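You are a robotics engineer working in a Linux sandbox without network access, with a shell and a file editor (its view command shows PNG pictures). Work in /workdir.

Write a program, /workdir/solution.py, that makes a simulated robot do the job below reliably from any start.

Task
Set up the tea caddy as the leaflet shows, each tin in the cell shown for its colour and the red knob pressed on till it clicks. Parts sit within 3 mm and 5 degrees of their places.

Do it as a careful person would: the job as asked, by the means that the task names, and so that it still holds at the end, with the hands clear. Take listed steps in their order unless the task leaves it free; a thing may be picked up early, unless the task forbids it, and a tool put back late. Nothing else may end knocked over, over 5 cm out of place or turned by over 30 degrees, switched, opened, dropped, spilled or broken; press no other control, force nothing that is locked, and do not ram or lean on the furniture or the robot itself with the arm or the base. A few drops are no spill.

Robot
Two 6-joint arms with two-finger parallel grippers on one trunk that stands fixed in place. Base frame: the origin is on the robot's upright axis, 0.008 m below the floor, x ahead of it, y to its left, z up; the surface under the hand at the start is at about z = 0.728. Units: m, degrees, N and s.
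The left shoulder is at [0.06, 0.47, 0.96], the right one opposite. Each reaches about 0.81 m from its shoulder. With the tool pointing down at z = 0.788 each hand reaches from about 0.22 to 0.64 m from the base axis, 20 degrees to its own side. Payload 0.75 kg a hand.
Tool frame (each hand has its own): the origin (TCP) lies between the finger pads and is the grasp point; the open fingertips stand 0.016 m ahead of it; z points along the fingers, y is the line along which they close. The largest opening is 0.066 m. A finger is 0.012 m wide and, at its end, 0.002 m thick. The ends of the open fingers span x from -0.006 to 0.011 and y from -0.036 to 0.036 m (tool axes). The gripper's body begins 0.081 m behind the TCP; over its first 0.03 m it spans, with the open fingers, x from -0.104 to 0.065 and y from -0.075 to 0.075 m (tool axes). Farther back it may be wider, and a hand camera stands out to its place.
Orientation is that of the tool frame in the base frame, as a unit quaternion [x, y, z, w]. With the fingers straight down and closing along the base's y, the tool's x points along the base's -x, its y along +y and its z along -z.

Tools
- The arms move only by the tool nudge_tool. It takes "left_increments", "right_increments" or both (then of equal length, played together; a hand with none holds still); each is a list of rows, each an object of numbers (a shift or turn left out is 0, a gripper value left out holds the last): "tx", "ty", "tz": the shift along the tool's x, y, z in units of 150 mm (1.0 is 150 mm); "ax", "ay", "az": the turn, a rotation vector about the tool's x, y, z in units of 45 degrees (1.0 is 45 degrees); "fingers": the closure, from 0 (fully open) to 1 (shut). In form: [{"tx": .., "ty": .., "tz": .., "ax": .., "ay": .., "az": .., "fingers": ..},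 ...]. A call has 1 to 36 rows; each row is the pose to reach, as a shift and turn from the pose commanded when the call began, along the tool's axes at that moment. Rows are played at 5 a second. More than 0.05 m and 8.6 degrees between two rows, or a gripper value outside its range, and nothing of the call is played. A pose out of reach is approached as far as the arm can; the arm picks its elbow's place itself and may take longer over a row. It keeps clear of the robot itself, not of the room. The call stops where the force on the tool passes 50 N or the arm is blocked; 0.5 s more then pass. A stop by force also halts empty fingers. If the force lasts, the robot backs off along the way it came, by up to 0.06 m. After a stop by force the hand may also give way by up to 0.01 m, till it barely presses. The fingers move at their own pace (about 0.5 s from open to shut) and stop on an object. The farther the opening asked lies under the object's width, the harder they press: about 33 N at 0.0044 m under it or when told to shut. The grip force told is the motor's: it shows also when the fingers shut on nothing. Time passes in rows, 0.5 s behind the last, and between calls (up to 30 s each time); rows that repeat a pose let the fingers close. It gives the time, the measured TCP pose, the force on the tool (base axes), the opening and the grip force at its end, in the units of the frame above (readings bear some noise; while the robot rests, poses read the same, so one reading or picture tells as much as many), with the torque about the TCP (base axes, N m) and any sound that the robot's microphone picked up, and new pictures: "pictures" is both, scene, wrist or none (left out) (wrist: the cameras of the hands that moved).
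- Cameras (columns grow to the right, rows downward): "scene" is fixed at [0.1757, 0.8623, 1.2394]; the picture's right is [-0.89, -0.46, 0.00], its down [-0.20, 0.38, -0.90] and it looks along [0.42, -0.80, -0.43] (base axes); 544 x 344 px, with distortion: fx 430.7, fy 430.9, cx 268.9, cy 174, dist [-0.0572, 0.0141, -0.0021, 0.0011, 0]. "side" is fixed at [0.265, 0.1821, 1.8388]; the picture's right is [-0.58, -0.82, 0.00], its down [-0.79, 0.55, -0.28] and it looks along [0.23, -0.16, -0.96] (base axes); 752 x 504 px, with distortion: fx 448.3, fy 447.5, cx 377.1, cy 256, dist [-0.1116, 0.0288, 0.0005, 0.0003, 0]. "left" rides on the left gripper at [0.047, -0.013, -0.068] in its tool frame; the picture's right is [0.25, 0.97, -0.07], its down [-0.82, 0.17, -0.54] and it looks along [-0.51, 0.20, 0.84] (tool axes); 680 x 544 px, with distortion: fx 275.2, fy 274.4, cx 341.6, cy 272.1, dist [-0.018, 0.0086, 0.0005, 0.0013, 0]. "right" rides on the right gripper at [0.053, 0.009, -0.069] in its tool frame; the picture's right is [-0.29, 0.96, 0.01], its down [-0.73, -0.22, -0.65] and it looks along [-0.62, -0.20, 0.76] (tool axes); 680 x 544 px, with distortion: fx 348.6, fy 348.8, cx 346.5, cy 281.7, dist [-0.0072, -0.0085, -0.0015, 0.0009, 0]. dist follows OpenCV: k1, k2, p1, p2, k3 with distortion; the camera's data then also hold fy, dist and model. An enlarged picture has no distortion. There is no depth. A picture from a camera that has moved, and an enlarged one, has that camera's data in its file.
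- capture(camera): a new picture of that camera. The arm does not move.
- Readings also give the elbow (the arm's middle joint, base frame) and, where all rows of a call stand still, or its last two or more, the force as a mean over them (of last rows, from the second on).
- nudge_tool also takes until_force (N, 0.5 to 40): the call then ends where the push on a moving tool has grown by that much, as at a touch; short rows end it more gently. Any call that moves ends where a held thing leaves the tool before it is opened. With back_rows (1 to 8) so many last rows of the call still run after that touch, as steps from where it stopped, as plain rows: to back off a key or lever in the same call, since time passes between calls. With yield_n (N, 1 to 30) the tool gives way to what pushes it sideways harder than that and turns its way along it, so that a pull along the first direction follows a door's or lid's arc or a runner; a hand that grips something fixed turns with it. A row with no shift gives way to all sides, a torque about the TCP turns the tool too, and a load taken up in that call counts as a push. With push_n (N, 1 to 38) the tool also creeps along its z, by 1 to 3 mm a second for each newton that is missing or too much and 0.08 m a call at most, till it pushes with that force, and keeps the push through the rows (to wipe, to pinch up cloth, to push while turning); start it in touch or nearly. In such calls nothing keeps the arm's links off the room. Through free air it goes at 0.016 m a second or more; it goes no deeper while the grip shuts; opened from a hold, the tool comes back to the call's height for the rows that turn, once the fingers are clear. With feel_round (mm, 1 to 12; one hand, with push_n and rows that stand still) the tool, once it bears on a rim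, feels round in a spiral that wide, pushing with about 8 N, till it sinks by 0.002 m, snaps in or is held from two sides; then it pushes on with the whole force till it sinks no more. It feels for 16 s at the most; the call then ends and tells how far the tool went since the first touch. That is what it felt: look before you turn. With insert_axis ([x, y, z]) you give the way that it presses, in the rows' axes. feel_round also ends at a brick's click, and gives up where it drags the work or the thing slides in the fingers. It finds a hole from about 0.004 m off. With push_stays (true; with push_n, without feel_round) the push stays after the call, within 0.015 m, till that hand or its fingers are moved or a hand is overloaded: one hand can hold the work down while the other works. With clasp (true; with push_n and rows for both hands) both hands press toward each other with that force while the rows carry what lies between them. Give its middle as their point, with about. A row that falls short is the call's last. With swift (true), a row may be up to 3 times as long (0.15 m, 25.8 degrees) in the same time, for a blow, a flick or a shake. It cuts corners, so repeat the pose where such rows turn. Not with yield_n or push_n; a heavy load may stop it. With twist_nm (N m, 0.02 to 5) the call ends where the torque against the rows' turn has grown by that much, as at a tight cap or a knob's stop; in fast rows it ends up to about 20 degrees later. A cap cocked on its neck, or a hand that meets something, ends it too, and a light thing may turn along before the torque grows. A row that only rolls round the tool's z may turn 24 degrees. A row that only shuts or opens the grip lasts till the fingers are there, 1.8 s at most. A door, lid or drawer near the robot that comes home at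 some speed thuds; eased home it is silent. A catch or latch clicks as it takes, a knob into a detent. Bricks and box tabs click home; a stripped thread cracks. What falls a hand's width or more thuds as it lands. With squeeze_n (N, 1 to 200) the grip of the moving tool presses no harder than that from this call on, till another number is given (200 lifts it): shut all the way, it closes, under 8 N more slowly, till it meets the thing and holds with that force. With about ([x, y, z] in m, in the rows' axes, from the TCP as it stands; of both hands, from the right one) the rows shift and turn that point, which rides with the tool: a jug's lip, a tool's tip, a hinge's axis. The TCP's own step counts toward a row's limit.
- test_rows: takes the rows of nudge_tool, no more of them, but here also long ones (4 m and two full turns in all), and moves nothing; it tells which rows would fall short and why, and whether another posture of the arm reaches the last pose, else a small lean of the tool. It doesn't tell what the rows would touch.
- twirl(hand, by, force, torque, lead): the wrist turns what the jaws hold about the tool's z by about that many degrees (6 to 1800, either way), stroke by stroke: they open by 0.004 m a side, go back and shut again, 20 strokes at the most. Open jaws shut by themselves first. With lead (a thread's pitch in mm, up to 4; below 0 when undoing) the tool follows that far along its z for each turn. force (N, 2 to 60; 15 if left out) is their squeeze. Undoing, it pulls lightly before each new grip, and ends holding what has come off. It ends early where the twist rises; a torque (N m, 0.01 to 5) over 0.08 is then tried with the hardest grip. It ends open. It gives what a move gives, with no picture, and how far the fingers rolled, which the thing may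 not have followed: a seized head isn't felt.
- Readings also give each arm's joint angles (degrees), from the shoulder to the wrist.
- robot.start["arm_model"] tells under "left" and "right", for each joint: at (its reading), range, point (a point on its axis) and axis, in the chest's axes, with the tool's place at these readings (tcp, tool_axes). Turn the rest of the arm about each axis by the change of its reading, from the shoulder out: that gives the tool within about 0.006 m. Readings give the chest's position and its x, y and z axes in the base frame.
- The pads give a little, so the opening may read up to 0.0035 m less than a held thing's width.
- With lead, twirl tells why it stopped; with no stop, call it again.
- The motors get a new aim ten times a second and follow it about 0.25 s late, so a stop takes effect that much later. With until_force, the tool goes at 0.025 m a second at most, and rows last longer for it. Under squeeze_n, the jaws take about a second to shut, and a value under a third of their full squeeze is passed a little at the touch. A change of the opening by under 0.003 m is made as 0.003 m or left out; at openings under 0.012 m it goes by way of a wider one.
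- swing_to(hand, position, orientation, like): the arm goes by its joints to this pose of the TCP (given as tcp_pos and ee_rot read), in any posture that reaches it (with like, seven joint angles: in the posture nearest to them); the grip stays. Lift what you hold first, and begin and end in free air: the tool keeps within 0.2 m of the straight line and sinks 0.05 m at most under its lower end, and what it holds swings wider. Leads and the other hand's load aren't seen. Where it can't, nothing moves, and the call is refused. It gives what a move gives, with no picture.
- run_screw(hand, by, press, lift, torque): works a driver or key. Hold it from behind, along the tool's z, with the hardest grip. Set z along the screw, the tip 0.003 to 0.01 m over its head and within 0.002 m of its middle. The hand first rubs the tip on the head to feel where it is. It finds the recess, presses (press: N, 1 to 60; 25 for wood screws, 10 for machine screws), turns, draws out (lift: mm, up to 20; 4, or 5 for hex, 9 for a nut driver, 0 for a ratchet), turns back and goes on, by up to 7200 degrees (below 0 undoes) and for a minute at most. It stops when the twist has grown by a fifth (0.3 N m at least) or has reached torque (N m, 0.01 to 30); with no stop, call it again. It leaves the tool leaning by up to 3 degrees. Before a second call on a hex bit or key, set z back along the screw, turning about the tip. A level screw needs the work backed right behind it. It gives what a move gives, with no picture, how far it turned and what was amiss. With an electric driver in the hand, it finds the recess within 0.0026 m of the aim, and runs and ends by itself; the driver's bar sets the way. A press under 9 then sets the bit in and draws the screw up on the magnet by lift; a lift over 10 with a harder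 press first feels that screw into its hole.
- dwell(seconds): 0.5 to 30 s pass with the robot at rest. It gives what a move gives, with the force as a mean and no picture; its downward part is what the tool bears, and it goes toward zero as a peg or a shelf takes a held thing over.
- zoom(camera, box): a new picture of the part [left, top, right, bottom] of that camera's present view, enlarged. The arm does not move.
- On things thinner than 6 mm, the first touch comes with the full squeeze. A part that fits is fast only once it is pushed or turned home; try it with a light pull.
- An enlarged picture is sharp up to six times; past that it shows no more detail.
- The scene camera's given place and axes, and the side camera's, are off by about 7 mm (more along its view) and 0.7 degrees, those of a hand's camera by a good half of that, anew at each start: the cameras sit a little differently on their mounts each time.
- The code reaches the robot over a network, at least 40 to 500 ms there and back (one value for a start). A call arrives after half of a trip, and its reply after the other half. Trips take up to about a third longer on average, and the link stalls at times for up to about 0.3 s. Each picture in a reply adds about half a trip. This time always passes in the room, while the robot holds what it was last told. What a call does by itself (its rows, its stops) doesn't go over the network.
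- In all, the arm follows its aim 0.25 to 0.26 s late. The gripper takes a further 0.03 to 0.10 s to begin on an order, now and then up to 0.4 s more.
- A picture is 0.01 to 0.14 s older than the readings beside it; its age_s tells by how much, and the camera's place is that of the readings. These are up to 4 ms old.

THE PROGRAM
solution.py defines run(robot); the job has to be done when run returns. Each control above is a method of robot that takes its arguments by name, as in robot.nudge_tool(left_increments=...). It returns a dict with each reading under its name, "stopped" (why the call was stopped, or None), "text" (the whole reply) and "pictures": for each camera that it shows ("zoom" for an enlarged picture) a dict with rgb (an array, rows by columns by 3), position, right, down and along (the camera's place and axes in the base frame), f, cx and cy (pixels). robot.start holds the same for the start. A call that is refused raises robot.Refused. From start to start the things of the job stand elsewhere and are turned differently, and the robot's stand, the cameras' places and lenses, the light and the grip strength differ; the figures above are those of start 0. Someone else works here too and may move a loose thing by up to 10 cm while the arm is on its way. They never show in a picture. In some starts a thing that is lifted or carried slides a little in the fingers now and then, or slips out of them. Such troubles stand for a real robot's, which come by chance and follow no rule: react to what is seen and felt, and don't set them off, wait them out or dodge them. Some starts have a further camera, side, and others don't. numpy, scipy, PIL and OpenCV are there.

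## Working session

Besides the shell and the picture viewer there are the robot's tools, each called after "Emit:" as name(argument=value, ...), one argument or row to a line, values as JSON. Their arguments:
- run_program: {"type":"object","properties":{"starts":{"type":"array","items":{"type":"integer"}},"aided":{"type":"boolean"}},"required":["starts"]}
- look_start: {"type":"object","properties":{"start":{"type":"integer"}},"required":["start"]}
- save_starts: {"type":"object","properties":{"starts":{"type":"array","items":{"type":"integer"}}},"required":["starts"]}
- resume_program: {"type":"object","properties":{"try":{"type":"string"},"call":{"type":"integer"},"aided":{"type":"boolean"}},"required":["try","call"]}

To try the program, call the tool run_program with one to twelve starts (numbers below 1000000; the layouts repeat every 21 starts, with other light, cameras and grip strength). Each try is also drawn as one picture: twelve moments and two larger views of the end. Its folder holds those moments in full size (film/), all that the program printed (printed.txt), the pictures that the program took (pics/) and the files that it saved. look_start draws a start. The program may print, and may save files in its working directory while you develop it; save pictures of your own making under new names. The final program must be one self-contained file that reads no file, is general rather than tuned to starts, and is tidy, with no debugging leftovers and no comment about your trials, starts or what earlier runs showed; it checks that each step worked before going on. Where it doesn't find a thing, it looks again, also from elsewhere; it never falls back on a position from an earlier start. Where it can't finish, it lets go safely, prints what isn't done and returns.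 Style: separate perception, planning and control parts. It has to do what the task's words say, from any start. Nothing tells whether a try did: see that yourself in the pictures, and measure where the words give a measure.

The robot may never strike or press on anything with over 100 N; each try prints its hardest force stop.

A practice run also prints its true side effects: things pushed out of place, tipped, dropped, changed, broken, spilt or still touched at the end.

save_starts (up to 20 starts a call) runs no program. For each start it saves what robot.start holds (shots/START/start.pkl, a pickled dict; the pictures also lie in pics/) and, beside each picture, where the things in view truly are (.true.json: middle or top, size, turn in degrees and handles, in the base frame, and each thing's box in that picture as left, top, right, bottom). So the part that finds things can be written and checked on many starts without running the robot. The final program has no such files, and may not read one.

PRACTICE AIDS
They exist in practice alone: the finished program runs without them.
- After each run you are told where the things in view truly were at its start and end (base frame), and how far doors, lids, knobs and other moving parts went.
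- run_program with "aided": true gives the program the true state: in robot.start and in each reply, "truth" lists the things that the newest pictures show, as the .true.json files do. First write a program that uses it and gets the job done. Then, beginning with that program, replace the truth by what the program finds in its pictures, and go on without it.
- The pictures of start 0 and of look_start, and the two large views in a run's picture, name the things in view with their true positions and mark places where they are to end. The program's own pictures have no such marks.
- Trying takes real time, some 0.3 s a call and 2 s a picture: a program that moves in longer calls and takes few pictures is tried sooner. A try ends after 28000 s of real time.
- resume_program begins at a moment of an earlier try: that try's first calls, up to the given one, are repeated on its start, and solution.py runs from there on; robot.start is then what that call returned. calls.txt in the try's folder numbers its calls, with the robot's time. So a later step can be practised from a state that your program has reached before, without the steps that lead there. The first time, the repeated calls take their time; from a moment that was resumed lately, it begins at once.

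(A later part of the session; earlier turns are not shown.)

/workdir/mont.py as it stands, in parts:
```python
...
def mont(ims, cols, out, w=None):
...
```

```bash
cd /workdir && cat src/i_control.py src/j_job.py
```

```text
# =============================================================================
# Control: moving soft joints that have friction
# =============================================================================

FRICTION = np.array([0.24, 0.6, 0.36, 0.12, 0.04, 0.25]) * DEG   # how far a joint trails its aim
DROOP = np.array([0, 2.3, 1.7, 0, 0, 0]) * DEG                   # per metre of the weight's lever
FINEST = np.array([0.05, 0.07, 0.1, 0.1, 0, 0.15]) * DEG         # smaller corrections are left out
LEARNING = np.array([0.5, 0.6, 0.5, 0.3, 0.2, 0.3])
MOST_ROWS = 36


class Stopped(Trouble):
    """The robot ended a move early."""


def row_between(A, B):
    step = difference(A, B) / np.repeat([0.15, 45 * DEG], 3)
    return dict(zip(("tx", "ty", "tz", "ax", "ay", "az"), map(float, step)))


class Arm(Limb):
    """A limb with its motors' aim, and the leads of that aim at which each joint starts to move."""

    def __init__(self, name, start):
        chain = Chain(name, start)
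        super().__init__(chain, chain.read(start), start[name + "_gripper_width"])
        self.name, self.held = name, None
        self.aim, self.heading = self.neutral(self.q), np.zeros(6)
        self.leads = {sign: sign * FRICTION for sign in (-1, 1)}

    def neutral(self, q):
        return q - DROOP * self.chain.levers(q)

    def adopt_trim(self):
        self.trim = inverse(self.chain.forward(self.q + self.chain.error(self.q))) @ self.tool.local

    def line(self, goal, step=6 * MM):
        """Joint readings along the straight way to the goal."""
        way = difference(self.tool.T, goal)
        rows = int(max(norm(way[:3]) / step, norm(way[3:]) / (4 * DEG))) + 1
        poses = [between(self.tool.T, goal, k / rows) @ inverse(self.trim) for k in range(1, rows + 1)]
        if self.chain.strain(poses[-1]) > 1.25:
            raise Trouble(f"the {self.name} hand can't reach its place")
        return [self.chain.readings_for(T) for T in poses]

    def aims_for(self, path):
        """The motors' aims that draw the joints along a path of readings; the first takes up the slack."""
        aims, aim, resting = [], self.aim, self.q
        self.heading = np.zeros(6)
        for q in path:
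            moves = np.abs(q - resting) > FINEST
            lead = np.where(q > resting, self.leads[1], self.leads[-1])
            if not aims:
                aims.append(np.where(moves & ((q > resting) != (aim > self.neutral(resting) + lead)),
                                     self.neutral(resting) + lead, aim))
            self.heading = np.where(moves, np.sign(q - resting), self.heading)
            aim, resting = np.where(moves, self.neutral(q) + lead, aim), np.where(moves, q, resting)
            aims.append(aim)
        return aims

    def learn(self):
        """After a move through free air, correct the leads by those that the joints needed."""
        expected = np.where(self.heading > 0, self.leads[1], self.leads[-1])
        surprise = np.clip(self.aim - self.neutral(self.q) - expected, -DEG, DEG) * np.abs(self.heading) * LEARNING
        for sign in (-1, 1):
            self.leads[sign] = self.leads[sign] + surprise * np.where(self.heading == sign, 1, [0.4] * 3 + [1] * 3)
        width = np.clip(self.leads[1] - self.leads[-1], FRICTION, 3.5 * FRICTION)
        middle = np.clip((self.leads[1] + self.leads[-1]) / 2, -2 * DEG, 2 * DEG)
        self.leads = {sign: middle + sign * width / 2 for sign in (-1, 1)}


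class Rig:
    """Both arms, and all the calls that move them."""

    def __init__(self, robot):
        self.robot, self.reply = robot, robot.start
        self.arms = self.left, self.right = [Arm(name, robot.start) for name in ("left", "right")]

    def other(self, arm):
        return self.right if arm is self.left else self.left

    def _read(self, reply):
        self.reply = reply
        for arm in self.arms:
            arm.q, arm.width = arm.chain.read(reply), reply[arm.name + "_gripper_width"]
            arm.place()

    def reset_aim(self, arm, aim=None):
        """Give the arm an absolute aim, so that later rows count from a known pose."""
        aim = arm.neutral(arm.q) + (arm.leads[1] + arm.leads[-1]) / 2 if aim is None else aim
        T = arm.chain.forward(aim)
        self._read(self.robot.swing_to(hand=arm.name, position=T[:3, 3].tolist(),
                                       orientation=Rotation.from_matrix(T[:3, :3]).as_quat().tolist(),
                                       like=list(map(float, self.reply[arm.name + "_joint angles"]))))
        arm.aim = aim

    def play(self, aims, widths=None, **options):
        """Send each arm's aims as rows, with the fingers' opening where one is given."""
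        count = max(map(len, aims.values()))
        for first in range(0, count, MOST_ROWS):
            rows = {}
            for arm, path in aims.items():
                part = [path[min(k, len(path) - 1)] for k in range(first, min(first + MOST_ROWS, count))]
                grip = {"fingers": float(np.clip(1 - widths[arm] / OPENING, 0, 1))} if arm in (widths or {}) else {}
                origin, arm.aim = arm.chain.forward(arm.aim), part[-1]
                rows[arm.name + "_increments"] = [{**row_between(origin, arm.chain.forward(q)), **grip} for q in part]
            self._read(self.robot.nudge_tool(**rows, **options))
            why = self.reply["stopped"] or ("out of reach" in self.reply["text"] and "a pose was out of reach")
            if why:
                for arm in aims:
                    self.reset_aim(arm)
                raise Stopped(why)

    def follow(self, paths, widths=None):
        """Move through free air along paths of joint readings."""
        self.play({arm: arm.aims_for(path) for arm, path in paths.items()}, widths)
        for arm in paths:
            arm.learn()

    def settle(self, arm, goal, within=1.2 * MM, point=PINCH, step=6 * MM, tries=6):
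        """Go straight to the goal, and correct until the given point of the tool is there."""
        for _ in range(tries):
            if norm(apply(goal, point) - apply(arm.tool.T, point)) < within and \
                    norm(difference(goal, arm.tool.T)[3:]) < 0.7 * DEG:
                return
            self.follow({arm: arm.line(goal, step)})

    def feed(self, arm, goal, way, point=PINCH, push=8 * MM, stride=12 * MM):
        """Advance along `way` to the goal in growing steps, aiming at most `push` beyond whatever blocks.

        Returns the distance that is left.
        """
        def miss():
            return apply(goal, point) - apply(arm.tool.T, point)

        aimed, step, stalls, aside = miss() @ way, 4 * MM, 0, np.zeros(3)
        while miss() @ way > 0.8 * MM and stalls < 2:
            before = miss() @ way
            aimed = max(max(aimed - step, 0) if aimed > 0 else aimed - 2 * MM, before - max(push, step))
            self.play({arm: arm.aims_for(arm.line(shift(aside - aimed * way) @ goal, 5 * MM))})
            left = miss() @ way
            keeps_up = left - aimed < 2.5 * MM
            stalls = stalls + 1 if before - left < 0.8 * MM and left - aimed > 0.7 * push else 0
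            step = min(1.5 * step, stride) if keeps_up else 4 * MM
            aside = np.clip(aside + 0.35 * (miss() - left * way), -2.5 * MM, 2.5 * MM)
        return miss() @ way

    def grip(self, widths):
        self.play({arm: [arm.aim] * 2 for arm in widths}, widths)


# =============================================================================
# The job
# =============================================================================

STANDING = spreads((3, 3, 1), (0.3, 0.3, 1))
STANDING_ROUND = spreads((3, 3, 1), (0.3, 0.3, 0))
SLOTTED = spreads((2.5, 1.5, 1.5), (1.5, 0.5, 1))
IN_HAND = spreads((2, 0.4, 2), (1.2, 2.5, 1))
PUSHED = spreads((2, 2, 0.2), (0.02, 0.02, 0.8))


def plate_grips(part):
    top = part.shape.vertices[:, 2].max() * part.scale
    places = {"short divider": (-19, 19), "long divider": (-21, 21, -32, 32), "card": (0, -25, 25)}[part.name]
    return [(abs(x) / 60 + (lean / 30) ** 2 + abs(cant) / 3 + 0.2 * (x * np.cos(azimuth * DEG) < 0),
             pinch(np.array([x * MM, 0, top - 13 * MM]), azimuth, lean, cant))
            for x in places for azimuth in (0, 180) for lean in range(-40, 41, 8) for cant in (0, -4, 4, -8, 8)]


def round_grips(part):
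    top = part.shape.vertices[:, 2].max() * part.scale
    depth = 18 * MM if part.name != "knob" else 9 * MM
    return [((lean / 30) ** 2, pinch((top - depth) * Z, 0, lean)) for lean in range(-63, 64, 7)]


def post_grips(caddy, end):
    x = end * (LENGTH + POST / 2) * MM * caddy.scale
    return [((lean / 35) ** 2 + 0.3 * (azimuth % 180 == 0), pinch(np.array([x, 0, 118 * MM * caddy.scale]), azimuth, lean))
            for azimuth in (0, 90, 180, 270) for lean in range(-70, 71, 7)]


class Job:
    def __init__(self, robot):
        self.rig, self.world = Rig(robot), World()
        self.left, self.right = self.arms = self.rig.arms
        self.eyes = Eyes(robot, self.world, self.arms)
        self.planner = Planner(self.world, self.arms)

    # ---- moving about ----

    def travel(self, arm, goal, width=None):
        path = self.planner.route(arm, goal, width)
        if path is None:
            raise Trouble(f"no free way for the {arm.name} hand")
        arm.trim = pose()
        self.rig.follow({arm: path}, None if width is None else {arm: width})

    def look_from(self, arm, eye, target, roll=0, width=OPENING):
        mirror = np.array([1, arm.chain.side, 1])
        self.travel(arm, self.planner.gaze(arm.chain, mirror * eye, target, roll * arm.chain.side), width)

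    def retire(self, arm):
        self.look_from(arm, (0.30, 0.36, 1.13), (0.42, arm.chain.side * 0.25, self.world.table), width=None)

    def watch(self, arm, points, distance, elevation, crowd=(), ignore=()):
        for T in itertools.islice(self.planner.viewpoints(arm, points, distance, elevation, crowd, ignore), 6):
            if self.planner.route(arm, T, OPENING) is not None:
                return self.travel(arm, T, OPENING)
        raise Trouble(f"no viewpoint for the {arm.name} camera")

    # ---- getting to know the scene ----

    def survey(self):
        world, shots = self.world, []
        for arm in self.arms:
            self.rig.reset_aim(arm)
        for arm in sorted(self.arms, key=lambda a: -a.tool.p[2]):
            self.retire(arm)
        for arm in self.arms:
            side = arm.chain.side
            for eye, target, roll, width in SURVEY:
                self.look_from(arm, eye, (target[0], side * target[1], world.table), roll, width * MM)
                shots.append(self.eyes.shot(arm))
            self.retire(arm)
            calibrate_mount(arm.chain, shots[-len(SURVEY):])
        for shot in shots:
            shot.refresh()
        self.understand(shots)

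    def understand(self, shots):
        world = self.world
        self.caddy = world.add("caddy", CADDY, "oak", find_caddy(shots, world))
        calibration = Calibration([arm.chain for arm in self.arms], self.caddy)
        waiting = shots
        for spread in (spreads(14, 3), spreads(6, 1.5)):
            waiting = [shot for shot in waiting if not calibration.add(shot, spread)]
            calibration.solve()
            for shot in shots:
                shot.refresh()
        for arm in self.arms:
            arm.place()
        world.table = world.floor = self.caddy.p[2]
        world.scale = self.caddy.scale
        find_things(self, shots)

    # ---- taking and leaving parts ----

    def in_hand(self, arm):
        return spread_about(arm.held, arm.tool.T @ shift(PINCH), IN_HAND)

    def confirm(self, arm, part, spread):
        if self.eyes.track(self.eyes.views(arm), {part: spread}):
            raise Trouble(f"the {part.name} isn't where it was")

    def reach_for(self, arm, part, grip, station, spread):
        self.travel(arm, shift(station.way_out) @ part.T @ grip, station.width)
        self.confirm(arm, part, spread)
        self.rig.settle(arm, shift(station.way_out) @ part.T @ grip, 3 * MM)
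        self.rig.settle(arm, part.T @ grip, 2 * MM)
        self.confirm(arm, part, 0.4 * spread)
        self.rig.settle(arm, part.T @ grip, 1.2 * MM)

    def check_hold(self, arm, part, thickness):
        if not max(thickness - 5 * MM, 1.2 * MM) < arm.width < thickness + 4 * MM:
            raise Trouble(f"the {arm.name} hand doesn't hold the {part.name}")

    def take(self, arm, part, grip, thickness):
        self.rig.grip({arm: 0})
        self.check_hold(arm, part, thickness)
        off = difference(pose(), inverse(arm.tool.T) @ part.T @ grip) * (1, 0, 1, 0, 1, 0)
        part.put(arm.tool.T @ twist(off) @ inverse(grip), arm.tool)
        arm.held = part

    def lift(self, arm, way):
        self.rig.follow({arm: arm.line(shift(way) @ arm.tool.T, 8 * MM)})

    def let_go(self, arm, width, onto=None):
        if arm.held:
            arm.held.put(arm.held.T, onto)
        arm.held = None
        self.rig.grip({arm: width})
        self.rig.reset_aim(arm, arm.aim)

    # ---- bringing the caddy within reach ----

    def carry_caddy(self):
        caddy, rig = self.caddy, self.rig
        goal, height, grips = plan_carry(self.planner, caddy)
        for arm, (grip, station, _) in grips.items():
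            self.reach_for(arm, caddy, grip, station, STANDING)
        rig.grip({arm: 0 for arm in self.arms})
        for arm, (_, _, thickness) in grips.items():
            self.check_hold(arm, caddy, thickness)
        holds = {arm: inverse(caddy.T) @ arm.tool.T for arm in self.arms}
        stops = [shift(height * Z) @ caddy.T] * 2 + [shift(height * Z) @ goal, shift(8 * MM * Z) @ goal]
        for T in stops:
            rows = int(norm(T[:3, 3] - caddy.p) / (12 * MM)) + 1
            rig.follow({arm: [arm.chain.readings_for(between(caddy.T, T, k / rows) @ hold @ inverse(arm.trim))
                              for k in range(1, rows + 1)] for arm, hold in holds.items()})
            caddy.put(T)
        for arm in self.arms:
            arm.leads = {sign: sign * FRICTION for sign in (-1, 1)}
        rig.play({arm: arm.aims_for(arm.line(shift(-2 * MM * Z) @ goal @ hold, 3 * MM)) for arm, hold in holds.items()})
        caddy.put(goal)
        for arm, (_, station, _) in grips.items():
            self.let_go(arm, station.width)
            self.lift(arm, station.way_out)
        self.eyes.track(self.eyes.views(self.left) + self.eyes.views(self.right), {caddy: STANDING})

    # ---- dividers, card and tins ----

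    def seat(self, x, y, quarter_turns=0):
        return pose(turn(Z * quarter_turns * np.pi / 2), np.array([x, y, FLOOR]) * MM * self.world.scale)

    def align(self, arm, focus):
        views = self.eyes.views(arm) + self.eyes.views(self.rig.other(arm), focus)
        lost = self.eyes.track(views, {arm.held: self.in_hand(arm), self.caddy: PUSHED})
        if lost:
            raise Trouble(f"lost sight of the {lost[0].name}")

    def install(self, arm, part, seat):
        world, caddy, rig, scale = self.world, self.caddy, self.rig, self.world.scale
        is_round = isinstance(part.shape, Turned)
        thickness = (2 * TIN_RADIUS if is_round else PLATE) * MM * scale
        depth = (RIM - FLOOR) * MM * scale
        count = 24 if is_round else 1 if part.name == "card" else 2
        source = Station(spun(part.T, 24 if is_round else 1), 36 * MM * Z, min(thickness + 22 * MM, OPENING))
        target = Station(spun(caddy.T @ seat, count), (depth + 18 * MM) * Z, thickness + 8 * MM)
        plan = self.planner.choose(arm, part, round_grips(part) if is_round else plate_grips(part), [source, target])
        if plan is None:
            raise Trouble(f"no grip for the {part.name}")
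        _, grip, (taken, placed) = plan
        part.put(taken)
        seat = inverse(caddy.T) @ placed
        extent = corners(part.shape.vertices.min(0), part.shape.vertices.max(0)) * scale
        focus = apply(shift((depth + 3 * MM) * Z) @ placed, extent * (1, 1, 0.6))
        crowd = [b for rise in (0, 1) for b in self.planner.ghost(arm, shift(rise * target.way_out) @ placed @ grip, target.width).bodies]
        self.reach_for(arm, part, grip, source, STANDING_ROUND if is_round else SLOTTED)
        self.take(arm, part, grip, thickness)
        self.lift(arm, source.way_out)
        self.watch(rig.other(arm), focus, 0.24, 35, crowd, [part])

        def goal(rise):
            return shift(rise * Z) @ caddy.T @ seat @ inverse(part.local)

        self.travel(arm, goal(depth + 18 * MM))
        for _ in range(5):
            self.align(arm, focus)
            rig.settle(arm, goal(depth + 8 * MM), 2 * MM, part.local[:3, 3])
            rig.settle(arm, goal(depth + 2.5 * MM), 0.8 * MM, part.local[:3, 3])
            left = rig.feed(arm, goal(-3 * MM), -Z, part.local[:3, 3])
            self.align(arm, focus)
            if left < 6 * MM:
                break
            rig.settle(arm, goal(depth + 10 * MM), 3 * MM)
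        else:
            raise Trouble(f"the {part.name} doesn't go in")
        self.let_go(arm, target.width, caddy)
        self.lift(arm, 40 * MM * Z)
        self.eyes.track(self.eyes.views(arm) + self.eyes.views(rig.other(arm), part.outside(extent)),
                        {part: SLOTTED, caddy: PUSHED})
```

```bash
cd /workdir && cat build.py dev/live.py dev/hooks.py dev/truthy.py dev/lib.py mont.py; ls runs/013_start0 | head -100; cat runs/013_start0/printed.txt | tail -30
```

```text
import glob,sys
s=''.join(open(f).read() for f in sorted(glob.glob('/workdir/src/*.py')))
open('/workdir/dev/sol.py','w').write(s); compile(s,'sol','exec')
if sys.argv[1:]==['final']: open('/workdir/solution.py','w').write(s)
else: open('/workdir/solution.py','w').write("import sys; sys.path.insert(0,'/workdir/dev')\nfrom live import run\n")
print(len(s.splitlines()),'lines')
from hooks import *
for n in ['survey','carry_caddy','install','watch','take','let_go']: announce(n)
def run(robot):
    P,job,step=begin(robot); S=robot.start
    def full():
        T={}
        for c in('side','scene'):
            for t in P.capture(camera=c)['truth']: T[t['name']+str(t['centre'])]=t
        return dict(truth=list(T.values()))
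    sol.find_caddy=lambda shots,w: tcaddy(S)
    def things(job,shots): fill(job,full()); pickle.dump(shots,open('shots.pkl','wb'))
    sol.find_things=things
    def inst(arm,part,*seat):
        s=job.seat(*seat); job.install(arm,part,s); d=inverse(s)@part.local
        print(part.name,G.n,v(d[:3,3]/MM),v(d[:2,2]/DEG),end='; ')
    steps=[job.survey,job.carry_caddy]+[lambda k=k:inst(job.left,sorted([b for b in job.shorts if b.parent is None],key=lambda b:b.p[0])[0],(1-k)*PITCH,0,1) for k in range(3)]
    steps+=[lambda:inst(job.left,job.long,0,0),lambda:inst(job.left,job.card,0,POCKET)]
    try:
        for k in range(step,len(steps)):
            steps[k](); job.rig._read(P.dwell(seconds=.5)); checkpoint(job,k+1)
    except Exception: log(traceback.format_exc()); print(traceback.format_exc()[-600:])
import sys,pickle,glob,time,traceback,functools
import sol; from truthy import *
sys.path.insert(0,'/workdir'); from mont import mont
np.set_printoptions(suppress=True,linewidth=200,precision=1)
_l=open('/workdir/dev/lib.py').read(); exec(_l[_l.index('def draw'):])
class G: n=0; t=0; log=None; truth=None; pics=True; job=None
def log(*a): print(f'{G.n} {G.t:.0f}s',*a,file=G.log,flush=True)
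def v(x): return '['+' '.join(f'{k:.1f}' for k in x)+']'
U=spreads(1,1)
class Proxy:
    def __init__(s,r): s.r=r; s.start=r.start; s.Refused=r.Refused
    def __getattr__(s,k):
        if k.startswith('__'): raise AttributeError(k)
        def f(**kw):
            G.n+=1; r=getattr(s.r,k)(**kw); G.t=r.get('time',G.t)
            if r.get('truth'): G.truth=r['truth']
            odd={k:x for k,x in r.items() if not any(w in k for w in('left_','right_','allow a turn','chest','truth','pictures','text','time')) and x is not None}
            if odd and k in('nudge_tool','swing_to','dwell'): log('!!',odd)
            return r
        return f
    def __reduce__(s): return (int,())
def wrapm(cls,name,after=None,before=None):
    f=getattr(cls,name)
    @functools.wraps(f)
    def g(self,*a,**k):
        c=before(self,*a,**k) if before else None
        r=f(self,*a,**k)
        if after: after(self,r,c,*a,**k)
        return r
    setattr(cls,name,g)
def a_play(rig,r,c,aims,widths=None,**k):
    who=[f.name for f in traceback.extract_stack()[:-2] if f.name not in('g','follow')][-1]
    for a in aims: log('   .',who,a.name[0],len(aims[a]),v(a.tool.p/MM),'over',v((a.chain.forward(a.aim)-a.chain.forward(a.neutral(a.q)))[:3,3]/MM),'w',round(a.width/MM,1),'F',v(rig.reply[a.name+'_force']))
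wrapm(Rig,'play',a_play)
def a_settle(rig,r,n,arm,goal,within=0,point=PINCH,*a,**k): log('  settle',G.n-n,v((apply(arm.tool.T,point)-apply(goal,point))/MM),v(difference(goal,arm.tool.T)[3:]/DEG))
wrapm(Rig,'settle',a_settle,lambda *a,**k:G.n)
def a_feed(rig,r,n,arm,goal,way,point=PINCH,*a,**k): log('  feed',G.n-n,v((apply(arm.tool.T,point)-apply(goal,point))/MM))
wrapm(Rig,'feed',a_feed,lambda *a,**k:G.n)
def a_fit(eyes,fit,c,views,loose,*a,**k):
    who=[f.name for f in traceback.extract_stack()[:-2] if f.name not in('g','track')][-1]
    log('  fit',who,*[f'| {f.name} {"%d %.2f"%fit.support(f) if f in loose else ""} {v(difference(s,f.local)/U)}' for f,s in zip(fit.frames,fit.starts)])
    if G.pics: mont([draw(x,fit) for x in views],min(len(views),3),f'fit_{G.n:04d}.jpg')
wrapm(Eyes,'fit',a_fit)
def announce(name):
    def before(job,*a,**k): log(name.upper(),*[x.name for x in a if hasattr(x,'name')])
    wrapm(Job,name,None,before)
def checkpoint(job,step):
    pickle.dump((job,step,G.n),open(f'ck_{G.t:.1f}_{G.n}.pkl','wb')); log('CHECKPOINT',step)
def begin(robot):
    G.log=open('log.txt','w'); P=Proxy(robot); step=0
    if robot.start.get('time',1)>0:
        for f in sorted(glob.glob(f'/workdir/runs/*/ck_{robot.start["time"]:.1f}_*.pkl'))[::-1]:
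            job,step,G.n=pickle.load(open(f,'rb'))
            if norm(np.subtract(job.rig.reply['left_tcp_pos'],robot.start['left_tcp_pos']))<.002: break
        job.rig.robot=job.eyes.robot=P
        for b in job.world.things:
            b.shape={'caddy':CADDY,'knob':KNOB,'rod':ROD,'card':CARD,'short divider':SHORT,'long divider':LONG,'rack':RACK,'rest':REST}.get(b.name,TIN)
    else: job=Job(P)
    G.job=job; return P,job,step
import sol; from sol import *
NAMES=dict(assam='red',rooibos='orange',chamomile='yellow',green='green',mint='teal',berry='purple',jasmine='white',chai='black')
def truth(r,n): return [t for t in r['truth'] if t['name']==n]
def tscale(S): return truth(S,'caddy handle')[0]['size'][2]/.329
def tcaddy(S):
    t=truth(S,'tea caddy')[0]; return pose(turn(Z*t['yaw']*DEG),[*t['centre'][:2],t['foot_top_z'][0]])@shift([0,-.005,0])
def fill(job,S):
    w=job.world; s=w.scale; job.shorts=[]; job.tins={}
    for t in S['truth']:
        n=t['name']; T=pose(turn(Z*t['yaw']*DEG),[*t['centre'][:2],t['foot_top_z'][0]])
        if 'tin' in n: c=NAMES[n.split()[0]]; job.tins[c]=w.add(c+' tin',TIN,c,T)
        if 'knob' in n: job.knob=w.add('knob',KNOB,'red',T)
        if 'short' in n: job.shorts.append(w.add(n,SHORT,'birch',T))
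        if 'long' in n: job.long=w.add(n,LONG,'birch',T); w.add('rack',RACK,'grey',T@shift([0,-.04*s,-.008*s]))
        if 'card' in n: job.card=w.add('card',CARD,'blue',T)
        if n=='caddy handle':
            a=(t['yaw']+90)%180+(0 if t['tilt']==90 else 7.5)
            job.rod=w.add('rod',ROD,'oak',pose(turn(Z*a*DEG)@turn(Y*t['tilt']*DEG),t['centre'])@shift([0,0,-ROD_LENGTH/2*MM*s]))
            w.add('rest',REST,'grey',pose(turn(Z*a*DEG),[*t['centre'][:2],w.table]))
def offline(start):
    import pickle,json,glob
    S=pickle.load(open(f'/workdir/shots/{start}/start.pkl','rb')); tr={}
    for f in glob.glob(f'/workdir/shots/{start}/**/*.true.json',recursive=True):
        J=json.load(open(f))
        for t in (J if isinstance(J,list) else J['things']): tr[t['name']+str(t['centre'])]=t
    S['truth']=list(tr.values()); job=Job(type('R',(),dict(start=S))); w=job.world
    w.scale=tscale(S); job.caddy=w.add('caddy',CADDY,'oak',tcaddy(S)); w.table=w.floor=job.caddy.p[2]; fill(job,S); return job
import glob,os,pickle,json,sys,time
for _f in sorted(glob.glob('/workdir/src/*.py')): exec(compile(open(_f).read(),_f,'exec'))
sys.path.insert(0,'/workdir')
from mont import mont
np.set_printoptions(suppress=True,linewidth=200,precision=3)
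def draw(view,fit=None,bodies=None,scene=None,k=1,masks=False):
    im=cv2.resize(view.rgb[...,::-1],None,fx=k,fy=k,interpolation=cv2.INTER_CUBIC).copy()
    es=[e for e in fit.edges if e.view is view] if fit else [Edges(view,b,scene or bodies) for b in bodies]
    for e in es:
        if not len(e): continue
        e.place()
        for i,p in enumerate(e.pixels):
            m=getattr(e,'matched',None)
            c=(255,0,255) if m is None else ((0,255,0) if e.outline[i] else (255,255,0)) if m[i] else ((0,0,255) if e.outline[i] else (255,0,0))
            a,b=((p+.5+s*1.5*e.tangent[i])*k-.5 for s in (-1,1))
            cv2.line(im,tuple((a*16).astype(int)),tuple((b*16).astype(int)),c,1,cv2.LINE_AA,4)
    if masks:
        for b in view.masks:
            for s in b.shape.solids:
                P=b.outside(s)
                for i,j in {tuple(sorted((t[a],t[a-1]))) for t in ConvexHull(s).simplices for a in range(3)}:
                    L=P[i]+np.linspace(0,1,30)[:,None]*(P[j]-P[i]); px=view.project(L); px=px[view.holds(px,-50)]
                    if len(px)>1: cv2.polylines(im,[(px*k).astype(np.int32)],False,(0,200,255),1)
    return im
import sys, cv2, numpy as np
def mont(ims, cols, out, w=None):
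    ims=[cv2.imread(i) if isinstance(i,str) else i for i in ims]
    if w: ims=[cv2.resize(i,(w,int(i.shape[0]*w/i.shape[1])),interpolation=cv2.INTER_AREA if w<i.shape[1] else cv2.INTER_CUBIC) for i in ims]
    H=max(i.shape[0] for i in ims); W=max(i.shape[1] for i in ims)
    rows=(len(ims)+cols-1)//cols
    M=np.zeros((rows*H,cols*W,3),np.uint8)
    for k,i in enumerate(ims):
        M[k//cols*H:k//cols*H+i.shape[0],k%cols*W:k%cols*W+i.shape[1]]=i
    cv2.imwrite(out,M)
if __name__=='__main__':
    mont(sys.argv[4:],int(sys.argv[2]),sys.argv[1],int(sys.argv[3]) or None)
calls.txt
ck_138.7_96.pkl
ck_185.8_135.pkl
ck_226.9_167.pkl
ck_53.2_37.pkl
ck_94.8_63.pkl
film
film.png
fit_0039.jpg
fit_0043.jpg
fit_0045.jpg
fit_0047.jpg
fit_0062.jpg
fit_0065.jpg
fit_0067.jpg
fit_0074.jpg
fit_0089.jpg
fit_0095.jpg
fit_0098.jpg
fit_0100.jpg
fit_0109.jpg
fit_0128.jpg
fit_0134.jpg
fit_0137.jpg
fit_0139.jpg
fit_0146.jpg
fit_0160.jpg
fit_0166.jpg
fit_0169.jpg
fit_0172.jpg
log.txt
pics
printed.txt
shots.pkl
solution.py
short divider 95 [-0.3 2.9 1.3] [-0.1 -2.9]; short divider 134 [0.3 -0.5 1.7] [-0.0 -0.1]; short divider 166 [1.2 -1.5 -0.4] [-0.4 1.2]; b.left,job.card,0,POCKET)]
                   ~~~~^^^^^^^^^^^^^^^^^^^^^^^
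  File "/workdir/dev/live.py", line 14, in inst
    s=job.seat(*seat); job.install(arm,part,s); d=inverse(s)@part.local
                       ~~~~~~~~~~~^^^^^^^^^^^^
  File "/workdir/dev/hooks.py", line 27, in g
    r=f(self,*a,**k)
  File "/workdir/dev/sol.py", line 1332, in install
    self.travel(arm, goal(depth + 18 * MM))
    ~~~~~~~~~~~^^^^^^^^^^^^^^^^^^^^^^^^^^^^
  File "/workdir/dev/sol.py", line 1180, in travel
    raise Trouble(f"no free way for the {arm.name} hand")
sol.Trouble: no free way for the left hand
```

```bash
cd /workdir && git add -A >/dev/null 2>&1; git commit -qm "wip" ; cat .gitignore; cut -c1-220 runs/013_start0/log.txt | sed -n 20,110p
```

```text
runs
shots
pics
v
start0
*.pkl
__pycache__
37 53s CHECKPOINT 1
37 53s CARRY_CADDY
38 58s    . travel l 15 [570.7 117.3 916.4] over [-0.8 1.8 -11.4] w 35.1 F [0.0 -0.4 1.1]
39 58s   fit confirm | caddy 99 0.97 [0.3 -0.5 -0.0 -0.1 0.0 -0.1] | hand  [-0.1 0.0 0.0 0.0 -0.1 -0.0]
40 59s    . settle l 2 [572.7 121.2 913.7] over [0.8 3.2 -8.2] w 35.1 F [0.4 -1.1 0.5]
41 60s    . settle l 2 [574.6 120.3 919.1] over [0.1 -3.4 8.0] w 35.1 F [-0.1 0.0 -1.7]
41 60s   settle 2 [1.3 0.4 2.6] [0.1 -0.0 -0.6]
42 62s    . settle l 10 [572.4 120.0 866.6] over [-2.4 0.2 -10.8] w 35.1 F [0.5 -0.4 1.5]
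42 62s   settle 1 [-1.0 0.1 0.0] [0.0 0.1 -0.0]
43 62s   fit confirm | caddy 107 0.95 [0.1 -0.2 0.1 -0.0 0.0 0.0] | hand  [0.1 0.1 0.3 -0.1 -0.0 0.0]
43 62s   settle 0 [-0.7 0.4 -0.4] [-0.0 0.0 -0.0]
44 66s    . travel r 15 [594.4 -181.3 915.3] over [-1.0 -0.4 -10.2] w 35.1 F [-1.4 -1.3 0.4]
45 66s   fit confirm | caddy 105 0.97 [-0.7 -0.5 -0.3 -0.1 -0.1 -0.1] | hand  [-0.2 -0.1 -0.3 -0.1 -0.1 0.1]
45 66s   settle 0 [-1.8 0.5 -1.1] [-0.4 0.2 -0.1]
46 69s    . settle r 10 [596.2 -182.0 866.3] over [-2.5 -0.7 -10.7] w 35.1 F [1.9 0.5 1.8]
46 69s   settle 1 [-0.0 -0.3 -0.4] [-0.0 0.0 -0.2]
47 69s   fit confirm | caddy 105 0.98 [-0.2 0.5 0.1 0.0 -0.0 0.2] | hand  [0.5 -0.1 0.4 0.1 0.2 -0.0]
48 70s    . settle r 2 [597.5 -181.5 867.3] over [1.3 1.9 -4.5] w 35.1 F [-5.1 -3.7 0.5]
48 70s   settle 1 [0.3 -0.1 0.5] [0.1 0.0 0.2]
49 71s    . grip l 2 [571.8 120.4 864.7] over [-1.8 -0.0 -9.2] w 10.4 F [-0.3 1.8 2.1]
49 71s    . grip r 2 [597.8 -181.0 867.4] over [0.9 1.4 -4.6] w 10.4 F [-2.7 -1.4 0.7]
50 73s    . carry_caddy l 7 [569.8 120.2 913.7] over [2.1 -2.0 20.0] w 10.4 F [0.9 -0.1 -4.5]
50 73s    . carry_caddy r 7 [596.0 -180.5 915.3] over [2.8 1.5 20.3] w 10.4 F [1.2 0.2 -4.9]
51 74s    . carry_caddy l 2 [571.9 120.1 922.7] over [1.5 -1.7 17.5] w 10.4 F [5.9 -4.4 -2.5]
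51 74s    . carry_caddy r 2 [597.8 -180.9 923.8] over [3.9 -1.4 18.9] w 10.4 F [-0.3 -0.4 -4.1]
52 81s    . carry_caddy l 29 [259.8 171.1 926.7] over [-0.4 1.2 3.3] w 10.4 F [1.3 -4.3 -3.4]
52 81s    . carry_caddy r 29 [263.8 -132.1 929.1] over [-1.3 -0.0 4.7] w 10.4 F [1.6 4.0 -3.9]
53 83s    . carry_caddy l 6 [258.7 171.2 871.2] over [0.1 1.8 -3.0] w 10.4 F [0.4 0.0 -1.4]
53 83s    . carry_caddy r 6 [263.0 -132.2 873.9] over [-1.2 -0.2 -3.1] w 10.4 F [0.6 -0.3 -0.8]
54 84s    . carry_caddy l 4 [259.7 171.6 865.5] over [0.9 3.4 -7.6] w 10.4 F [-1.8 2.4 8.2]
54 84s    . carry_caddy r 4 [263.7 -131.4 867.9] over [-2.2 -1.8 -8.1] w 10.4 F [0.0 -2.7 9.5]
54 84s LET_GO left
55 86s    . grip l 2 [259.8 171.8 865.5] over [0.8 3.2 -7.6] w 34.3 F [0.5 -0.1 -0.1]
57 89s    . lift l 8 [259.6 172.6 912.5] over [2.5 -2.0 5.6] w 34.3 F [-0.1 -0.3 -3.3]
57 89s LET_GO right
58 90s    . grip r 2 [264.1 -131.2 868.2] over [-2.6 -2.0 -8.4] w 34.3 F [0.0 -1.4 0.6]
60 94s    . lift r 8 [262.2 -131.6 915.5] over [0.7 3.5 6.3] w 34.3 F [0.0 0.2 -1.7]
62 94s   fit carry_caddy | caddy 169 0.97 [-0.9 0.1 0.3 -0.0 -0.1 0.0] | hand  [0.1 0.0 0.3 0.0 -0.0 -0.1] | hand  [0.1 -0.1 -0.0 -0.1 0.0 0.1]
63 95s CHECKPOINT 2
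63 95s INSTALL left short divider
64 101s    . travel l 28 [391.3 330.8 821.7] over [-2.3 1.7 -6.2] w 27.3 F [0.7 -0.8 0.4]
65 101s   fit confirm | short divider 77 0.95 [-0.7 -0.2 -0.4 -0.0 0.1 0.3] | hand  [-0.1 0.1 -0.2 -0.0 -0.0 0.0]
65 101s   settle 0 [-0.4 0.3 1.5] [-0.2 -0.0 0.3]
66 104s    . settle l 8 [392.1 330.3 783.2] over [-3.3 2.6 -4.9] w 27.3 F [-0.3 -0.3 1.5]
66 104s   settle 1 [0.3 0.0 -1.0] [0.1 0.1 0.3]
67 104s   fit confirm | short divider 67 0.96 [0.1 -0.0 -0.0 -0.1 0.0 0.0] | hand  [0.1 0.1 -0.1 -0.0 -0.0 0.0]
67 104s   settle 0 [0.3 0.3 -0.9] [-0.0 0.1 0.3]
67 104s TAKE left short divider
68 105s    . grip l 2 [392.2 330.3 783.0] over [-3.4 2.7 -4.5] w 4.2 F [0.4 -0.3 2.9]
69 107s    . lift l 6 [392.6 330.6 817.6] over [3.9 -0.5 6.3] w 4.2 F [0.3 1.0 -2.5]
69 107s WATCH right
70 113s    . travel r 27 [314.0 -222.2 924.8] over [-0.2 -1.1 -2.7] w 66.0 F [0.1 1.0 1.2]
71 118s    . travel l 24 [284.6 -48.7 852.6] over [-0.7 2.6 -9.8] w 4.2 F [0.3 -0.2 0.4]
74 118s   fit align | short divider 135 0.94 [1.0 -2.2 -0.1 -3.8 -0.3 0.2] | caddy 321 0.91 [0.4 -0.7 0.1 -0.0 -0.0 0.2] | hand  [-0.4 0.0 1.2 0.0 -0.1 -0.1] | hand  [0.1 -0.2 0.4 0.0 -0.2 -0.0]
75 120s    . settle l 3 [287.8 -46.7 840.7] over [-2.3 -2.0 -5.5] w 4.2 F [-1.3 6.0 -0.4]
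76 121s    . settle l 2 [287.1 -47.7 840.9] over [-2.5 -2.1 -5.4] w 4.2 F [-3.2 5.8 -0.2]
76 121s   settle 2 [1.0 0.8 0.2] [-0.2 0.1 -0.1]
77 122s    . settle l 2 [286.1 -48.6 835.3] over [-3.4 1.5 -9.7] w 4.2 F [0.1 0.3 1.0]
77 122s   settle 1 [0.1 -0.3 0.1] [0.0 0.0 -0.1]
78 123s    . feed l 2 [285.8 -48.5 831.5] over [-3.2 1.7 -9.7] w 4.2 F [-0.5 -0.1 -0.3]
79 124s    . feed l 3 [285.6 -47.9 825.0] over [-3.1 1.2 -9.2] w 4.2 F [0.8 -0.1 0.9]
80 125s    . feed l 3 [285.9 -48.2 816.0] over [-3.4 1.4 -9.2] w 4.2 F [0.5 0.4 1.7]
81 127s    . feed l 4 [286.1 -48.7 804.1] over [-3.6 2.1 -9.3] w 4.2 F [1.4 0.6 1.8]
82 128s    . feed l 4 [285.4 -47.0 790.1] over [1.0 2.5 -7.2] w 4.2 F [-1.1 2.6 0.7]
83 130s    . feed l 4 [286.4 -49.5 782.1] over [1.5 1.6 -8.2] w 4.2 F [-3.5 6.6 4.8]
84 130s    . feed l 2 [287.1 -50.1 781.9] over [-0.6 5.4 -13.8] w 4.2 F [0.1 -2.2 10.3]
85 132s    . feed l 3 [287.3 -50.4 781.8] over [-1.1 6.5 -15.7] w 4.2 F [0.2 -1.7 12.3]
86 133s    . feed l 3 [287.3 -50.2 781.9] over [-1.5 7.2 -17.8] w 4.2 F [1.4 -1.7 12.1]
86 133s   feed 9 [1.6 -2.6 4.0]
89 133s   fit align | short divider 80 0.85 [-0.7 0.4 0.2 0.6 0.2 -0.1] | caddy 311 0.89 [1.3 0.8 0.0 0.0 0.0 -0.1] | hand  [0.2 0.3 0.1 0.1 0.1 -0.0] | hand  [0.0 -0.1 0.1 0.0 0.0 0.0]
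89 133s LET_GO left caddy
90 134s    . grip l 2 [285.3 -46.0 773.0] over [0.2 3.5 -8.8] w 13.3 F [-0.4 -0.5 1.8]
92 137s    . lift l 7 [285.0 -45.6 809.1] over [2.8 -2.1 11.3] w 13.3 F [1.2 -3.2 -1.4]
95 137s   fit install | short divider 137 0.86 [-0.2 3.5 0.2 3.1 -0.1 -0.1] | caddy 353 0.86 [-0.2 -0.0 0.0 -0.0 0.0 -0.0] | hand  [0.0 0.1 0.8 0.2 -0.1 -0.0] | hand  [0.0 -0.1 -0.1 -0.0 -0.0 -0.0]
96 139s CHECKPOINT 3
96 139s INSTALL left short divider
97 144s    . travel l 23 [434.2 328.6 821.5] over [-3.1 2.1 -7.1] w 27.3 F [0.9 -0.9 1.1]
98 144s   fit confirm | short divider 60 0.95 [-0.7 -0.8 -0.4 0.1 0.1 0.2] | hand  [-0.1 0.4 -0.2 -0.0 -0.0 0.0]
98 144s   settle 0 [1.5 0.1 1.5] [0.3 0.1 0.2]
99 146s    . settle l 8 [431.7 328.3 783.1] over [-3.9 -0.3 -5.3] w 27.3 F [1.4 -1.2 0.7]
99 146s   settle 1 [-1.4 -0.1 -1.1] [0.1 0.1 0.2]
100 146s   fit confirm | short divider 59 0.95 [0.0 -0.1 -0.1 -0.1 0.0 -0.0] | hand  [0.0 0.3 -0.4 -0.1 -0.0 0.0]
101 148s    . settle l 2 [432.1 328.2 782.9] over [2.1 0.9 -2.0] w 27.3 F [-3.1 0.9 0.3]
102 148s    . settle l 2 [433.9 327.8 784.2] over [4.7 -0.0 7.2] w 27.3 F [-0.2 -0.2 -2.8]
102 148s   settle 2 [0.9 -0.6 0.1] [0.1 0.0 -0.0]
102 148s TAKE left short divider
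103 150s    . grip l 2 [434.1 327.8 785.1] over [4.6 -0.0 6.3] w 4.2 F [1.4 -0.5 -0.1]
104 152s    . lift l 6 [434.5 328.2 822.1] over [4.7 -0.7 7.2] w 4.2 F [-0.7 -0.4 -1.4]
104 152s WATCH right
105 154s    . travel r 10 [300.9 -116.0 970.2] over [1.7 2.7 7.5] w 66.0 F [0.0 -0.1 -1.4]
106 161s    . travel l 29 [285.7 18.0 855.2] over [-0.2 2.4 -8.8] w 4.2 F [-0.5 -0.3 0.9]bash: git: command not found
```

```bash
cd /workdir && cut -c1-220 runs/013_start0/log.txt | tail -32; cut -c1-220 runs/013_start5/log.txt | tail -45 | head -30
```

```text
169 232s   fit confirm | long divider 86 0.99 [0.3 -0.5 -1.0 0.0 0.2 0.1] | hand  [0.0 0.3 -0.4 -0.0 -0.0 0.0]
170 233s    . settle l 2 [516.2 321.9 818.9] over [-3.8 -0.5 -7.0] w 27.3 F [0.0 -0.3 1.2]
170 233s   settle 1 [-0.1 0.5 -0.6] [0.1 0.1 0.1]
171 235s    . settle l 7 [515.4 322.3 782.8] over [-2.8 -1.1 -5.9] w 27.3 F [-0.8 0.8 1.3]
171 235s   settle 1 [-0.9 0.9 -0.6] [0.3 0.2 0.0]
172 235s   fit confirm | long divider 86 0.99 [0.2 -0.1 0.0 -0.0 -0.0 -0.0] | hand  [0.2 0.2 0.0 -0.0 0.1 0.0]
173 236s    . settle l 2 [516.6 321.7 782.8] over [-4.2 -1.2 -6.0] w 27.3 F [0.8 0.0 0.7]
173 236s   settle 1 [0.4 0.6 -0.7] [-0.1 0.0 -0.2]
173 236s TAKE left long divider
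174 237s    . grip l 2 [516.3 321.7 782.6] over [-3.9 -1.1 -5.8] w 4.7 F [-0.6 1.5 1.3]
175 239s    . lift l 6 [515.3 320.7 815.9] over [5.0 -2.6 12.8] w 4.4 F [0.7 0.5 -3.4]
175 239s WATCH right
176 246s    . travel r 30 [374.1 -74.7 877.9] over [-0.4 -1.5 -6.6] w 66.0 F [1.4 0.8 0.8]
176 246s Traceback (most recent call last):
  File "/workdir/dev/live.py", line 20, in run
    steps[k](); job.rig._read(P.dwell(seconds=.5)); checkpoint(job,k+1)
    ~~~~~~~~^^
  File "/workdir/dev/live.py", line 17, in <lambda>
    steps+=[lambda:inst(job.left,job.long,0,0),lambda:inst(job.left,job.card,0,POCKET)]
                   ~~~~^^^^^^^^^^^^^^^^^^^^^^^
  File "/workdir/dev/live.py", line 14, in inst
    s=job.seat(*seat); job.install(arm,part,s); d=inverse(s)@part.local
                       ~~~~~~~~~~~^^^^^^^^^^^^
  File "/workdir/dev/hooks.py", line 27, in g
    r=f(self,*a,**k)
  File "/workdir/dev/sol.py", line 1332, in install
    self.travel(arm, goal(depth + 18 * MM))
    ~~~~~~~~~~~^^^^^^^^^^^^^^^^^^^^^^^^^^^^
  File "/workdir/dev/sol.py", line 1180, in travel
    raise Trouble(f"no free way for the {arm.name} hand")
sol.Trouble: no free way for the left hand

176 304s    . feed l 2 [316.4 83.5 772.2] over [-3.6 5.0 -10.2] w 3.7 F [2.3 -2.7 10.0]
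177 305s    . feed l 3 [316.4 83.6 772.2] over [-4.7 3.7 -11.7] w 3.7 F [0.6 0.5 8.3]
178 307s    . feed l 3 [316.3 83.6 772.2] over [-5.8 5.0 -14.3] w 3.7 F [3.4 -1.4 14.0]
179 308s    . feed l 3 [316.3 83.6 772.2] over [-6.1 5.4 -14.8] w 3.7 F [3.3 -2.1 14.3]
179 308s   feed 10 [1.0 -1.2 3.5]
182 308s   fit align | short divider 174 0.95 [0.3 -0.2 -0.6 0.1 -0.4 -0.4] | caddy 190 0.81 [0.7 -0.1 -0.0 -0.0 -0.0 -0.2] | hand  [-0.0 -0.1 -0.7 -0.1 -0.2 -0.1] | hand  [0.3 0.3 0.1 0.0 -0.0 -0.0]
182 308s LET_GO left caddy
183 311s    . grip l 2 [314.5 87.8 764.0] over [-4.2 1.2 -6.0] w 12.9 F [-0.1 0.1 0.9]
185 315s    . lift l 7 [313.7 88.0 802.9] over [1.5 -3.9 9.7] w 12.9 F [-0.4 -0.4 -1.9]
188 315s   fit install | short divider 174 0.94 [0.3 -1.1 -0.0 -0.4 0.0 -0.1] | caddy 262 0.83 [0.2 0.1 -0.0 0.0 0.0 -0.0] | hand  [0.2 0.0 -0.2 0.0 0.1 -0.0] | hand  [-0.0 0.0 0.1 0.0 -0.0 -0.0]
189 318s CHECKPOINT 5
189 318s INSTALL left long divider
190 323s    . travel l 20 [589.5 375.1 817.1] over [-2.5 0.1 -10.1] w 26.9 F [1.0 -0.2 1.0]
191 323s   fit confirm | long divider 123 0.90 [0.4 2.7 0.9 -0.0 -0.1 1.0] | hand  [-0.0 1.2 0.3 -0.1 -0.0 0.1]
192 325s    . settle l 3 [593.7 373.1 814.5] over [-0.2 -3.6 -4.7] w 26.9 F [-4.5 1.7 0.3]
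192 325s   settle 1 [-0.6 1.1 -1.7] [-0.1 0.0 -0.0]
193 327s    . settle l 7 [593.5 372.2 779.2] over [-3.3 -1.7 -7.8] w 26.9 F [0.9 -0.4 0.7]
193 327s   settle 1 [-0.8 0.2 -1.1] [-0.2 0.1 -0.1]
194 327s   fit confirm | long divider 86 1.00 [-0.0 0.1 -0.1 -0.1 0.0 0.0] | hand  [-0.0 0.3 -0.4 -0.0 0.0 -0.0]
195 329s    . settle l 2 [594.3 371.9 779.8] over [0.1 -2.5 -4.6] w 26.9 F [-2.0 0.5 0.5]
195 329s   settle 1 [-0.2 -0.1 -0.3] [-0.1 -0.1 -0.3]
195 329s TAKE left long divider
196 331s    . grip l 2 [594.7 371.4 779.9] over [-0.3 -2.0 -4.7] w 4.4 F [-0.3 0.7 1.7]
197 333s    . lift l 6 [593.1 370.0 815.1] over [5.3 -2.3 13.0] w 3.7 F [1.2 0.2 -3.0]
197 333s WATCH right
198 335s    . travel r 5 [161.9 18.6 904.7] over [3.2 -1.7 5.6] w 66.0 F [0.2 4.8 -1.5]
198 335s Traceback (most recent call last):
  File "/workdir/dev/live.py", line 20, in run
    steps[k](); job.rig._read(P.dwell(seconds=.5)); checkpoint(job,k+1)
    ~~~~~~~~^^
```

View /workdir/runs/013_start0/film.png

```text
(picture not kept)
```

```bash
cd /workdir && ls runs/013_start0/film runs/013_start5/film; python3 - <<'E'
import cv2,glob
from mont import mont
a=sorted(glob.glob('runs/013_start0/film/*')); b=sorted(glob.glob('runs/013_start5/film/*'))
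print(cv2.imread(a[0]).shape)
mont(['runs/013_start0/fit_0169.jpg','runs/013_start0/fit_0172.jpg','runs/013_start5/fit_0191.jpg',[x for x in b if 'end' not in x][-1]],2,'v/a.jpg',680)
E
```

```text
runs/013_start0/film:
00_0s.png
01_20s.png
02_39s.png
03_52s.png
04_71s.png
05_91s.png
06_107s.png
07_127s.png
08_154s.png
09_182s.png
10_218s.png
11_246s.png

runs/013_start5/film:
00_0s.png
01_21s.png
02_48s.png
03_67s.png
04_85s.png
05_108s.png
06_133s.png
07_169s.png
08_200s.png
09_241s.png
10_301s.png
11_335s.png
(400, 640, 3)
```

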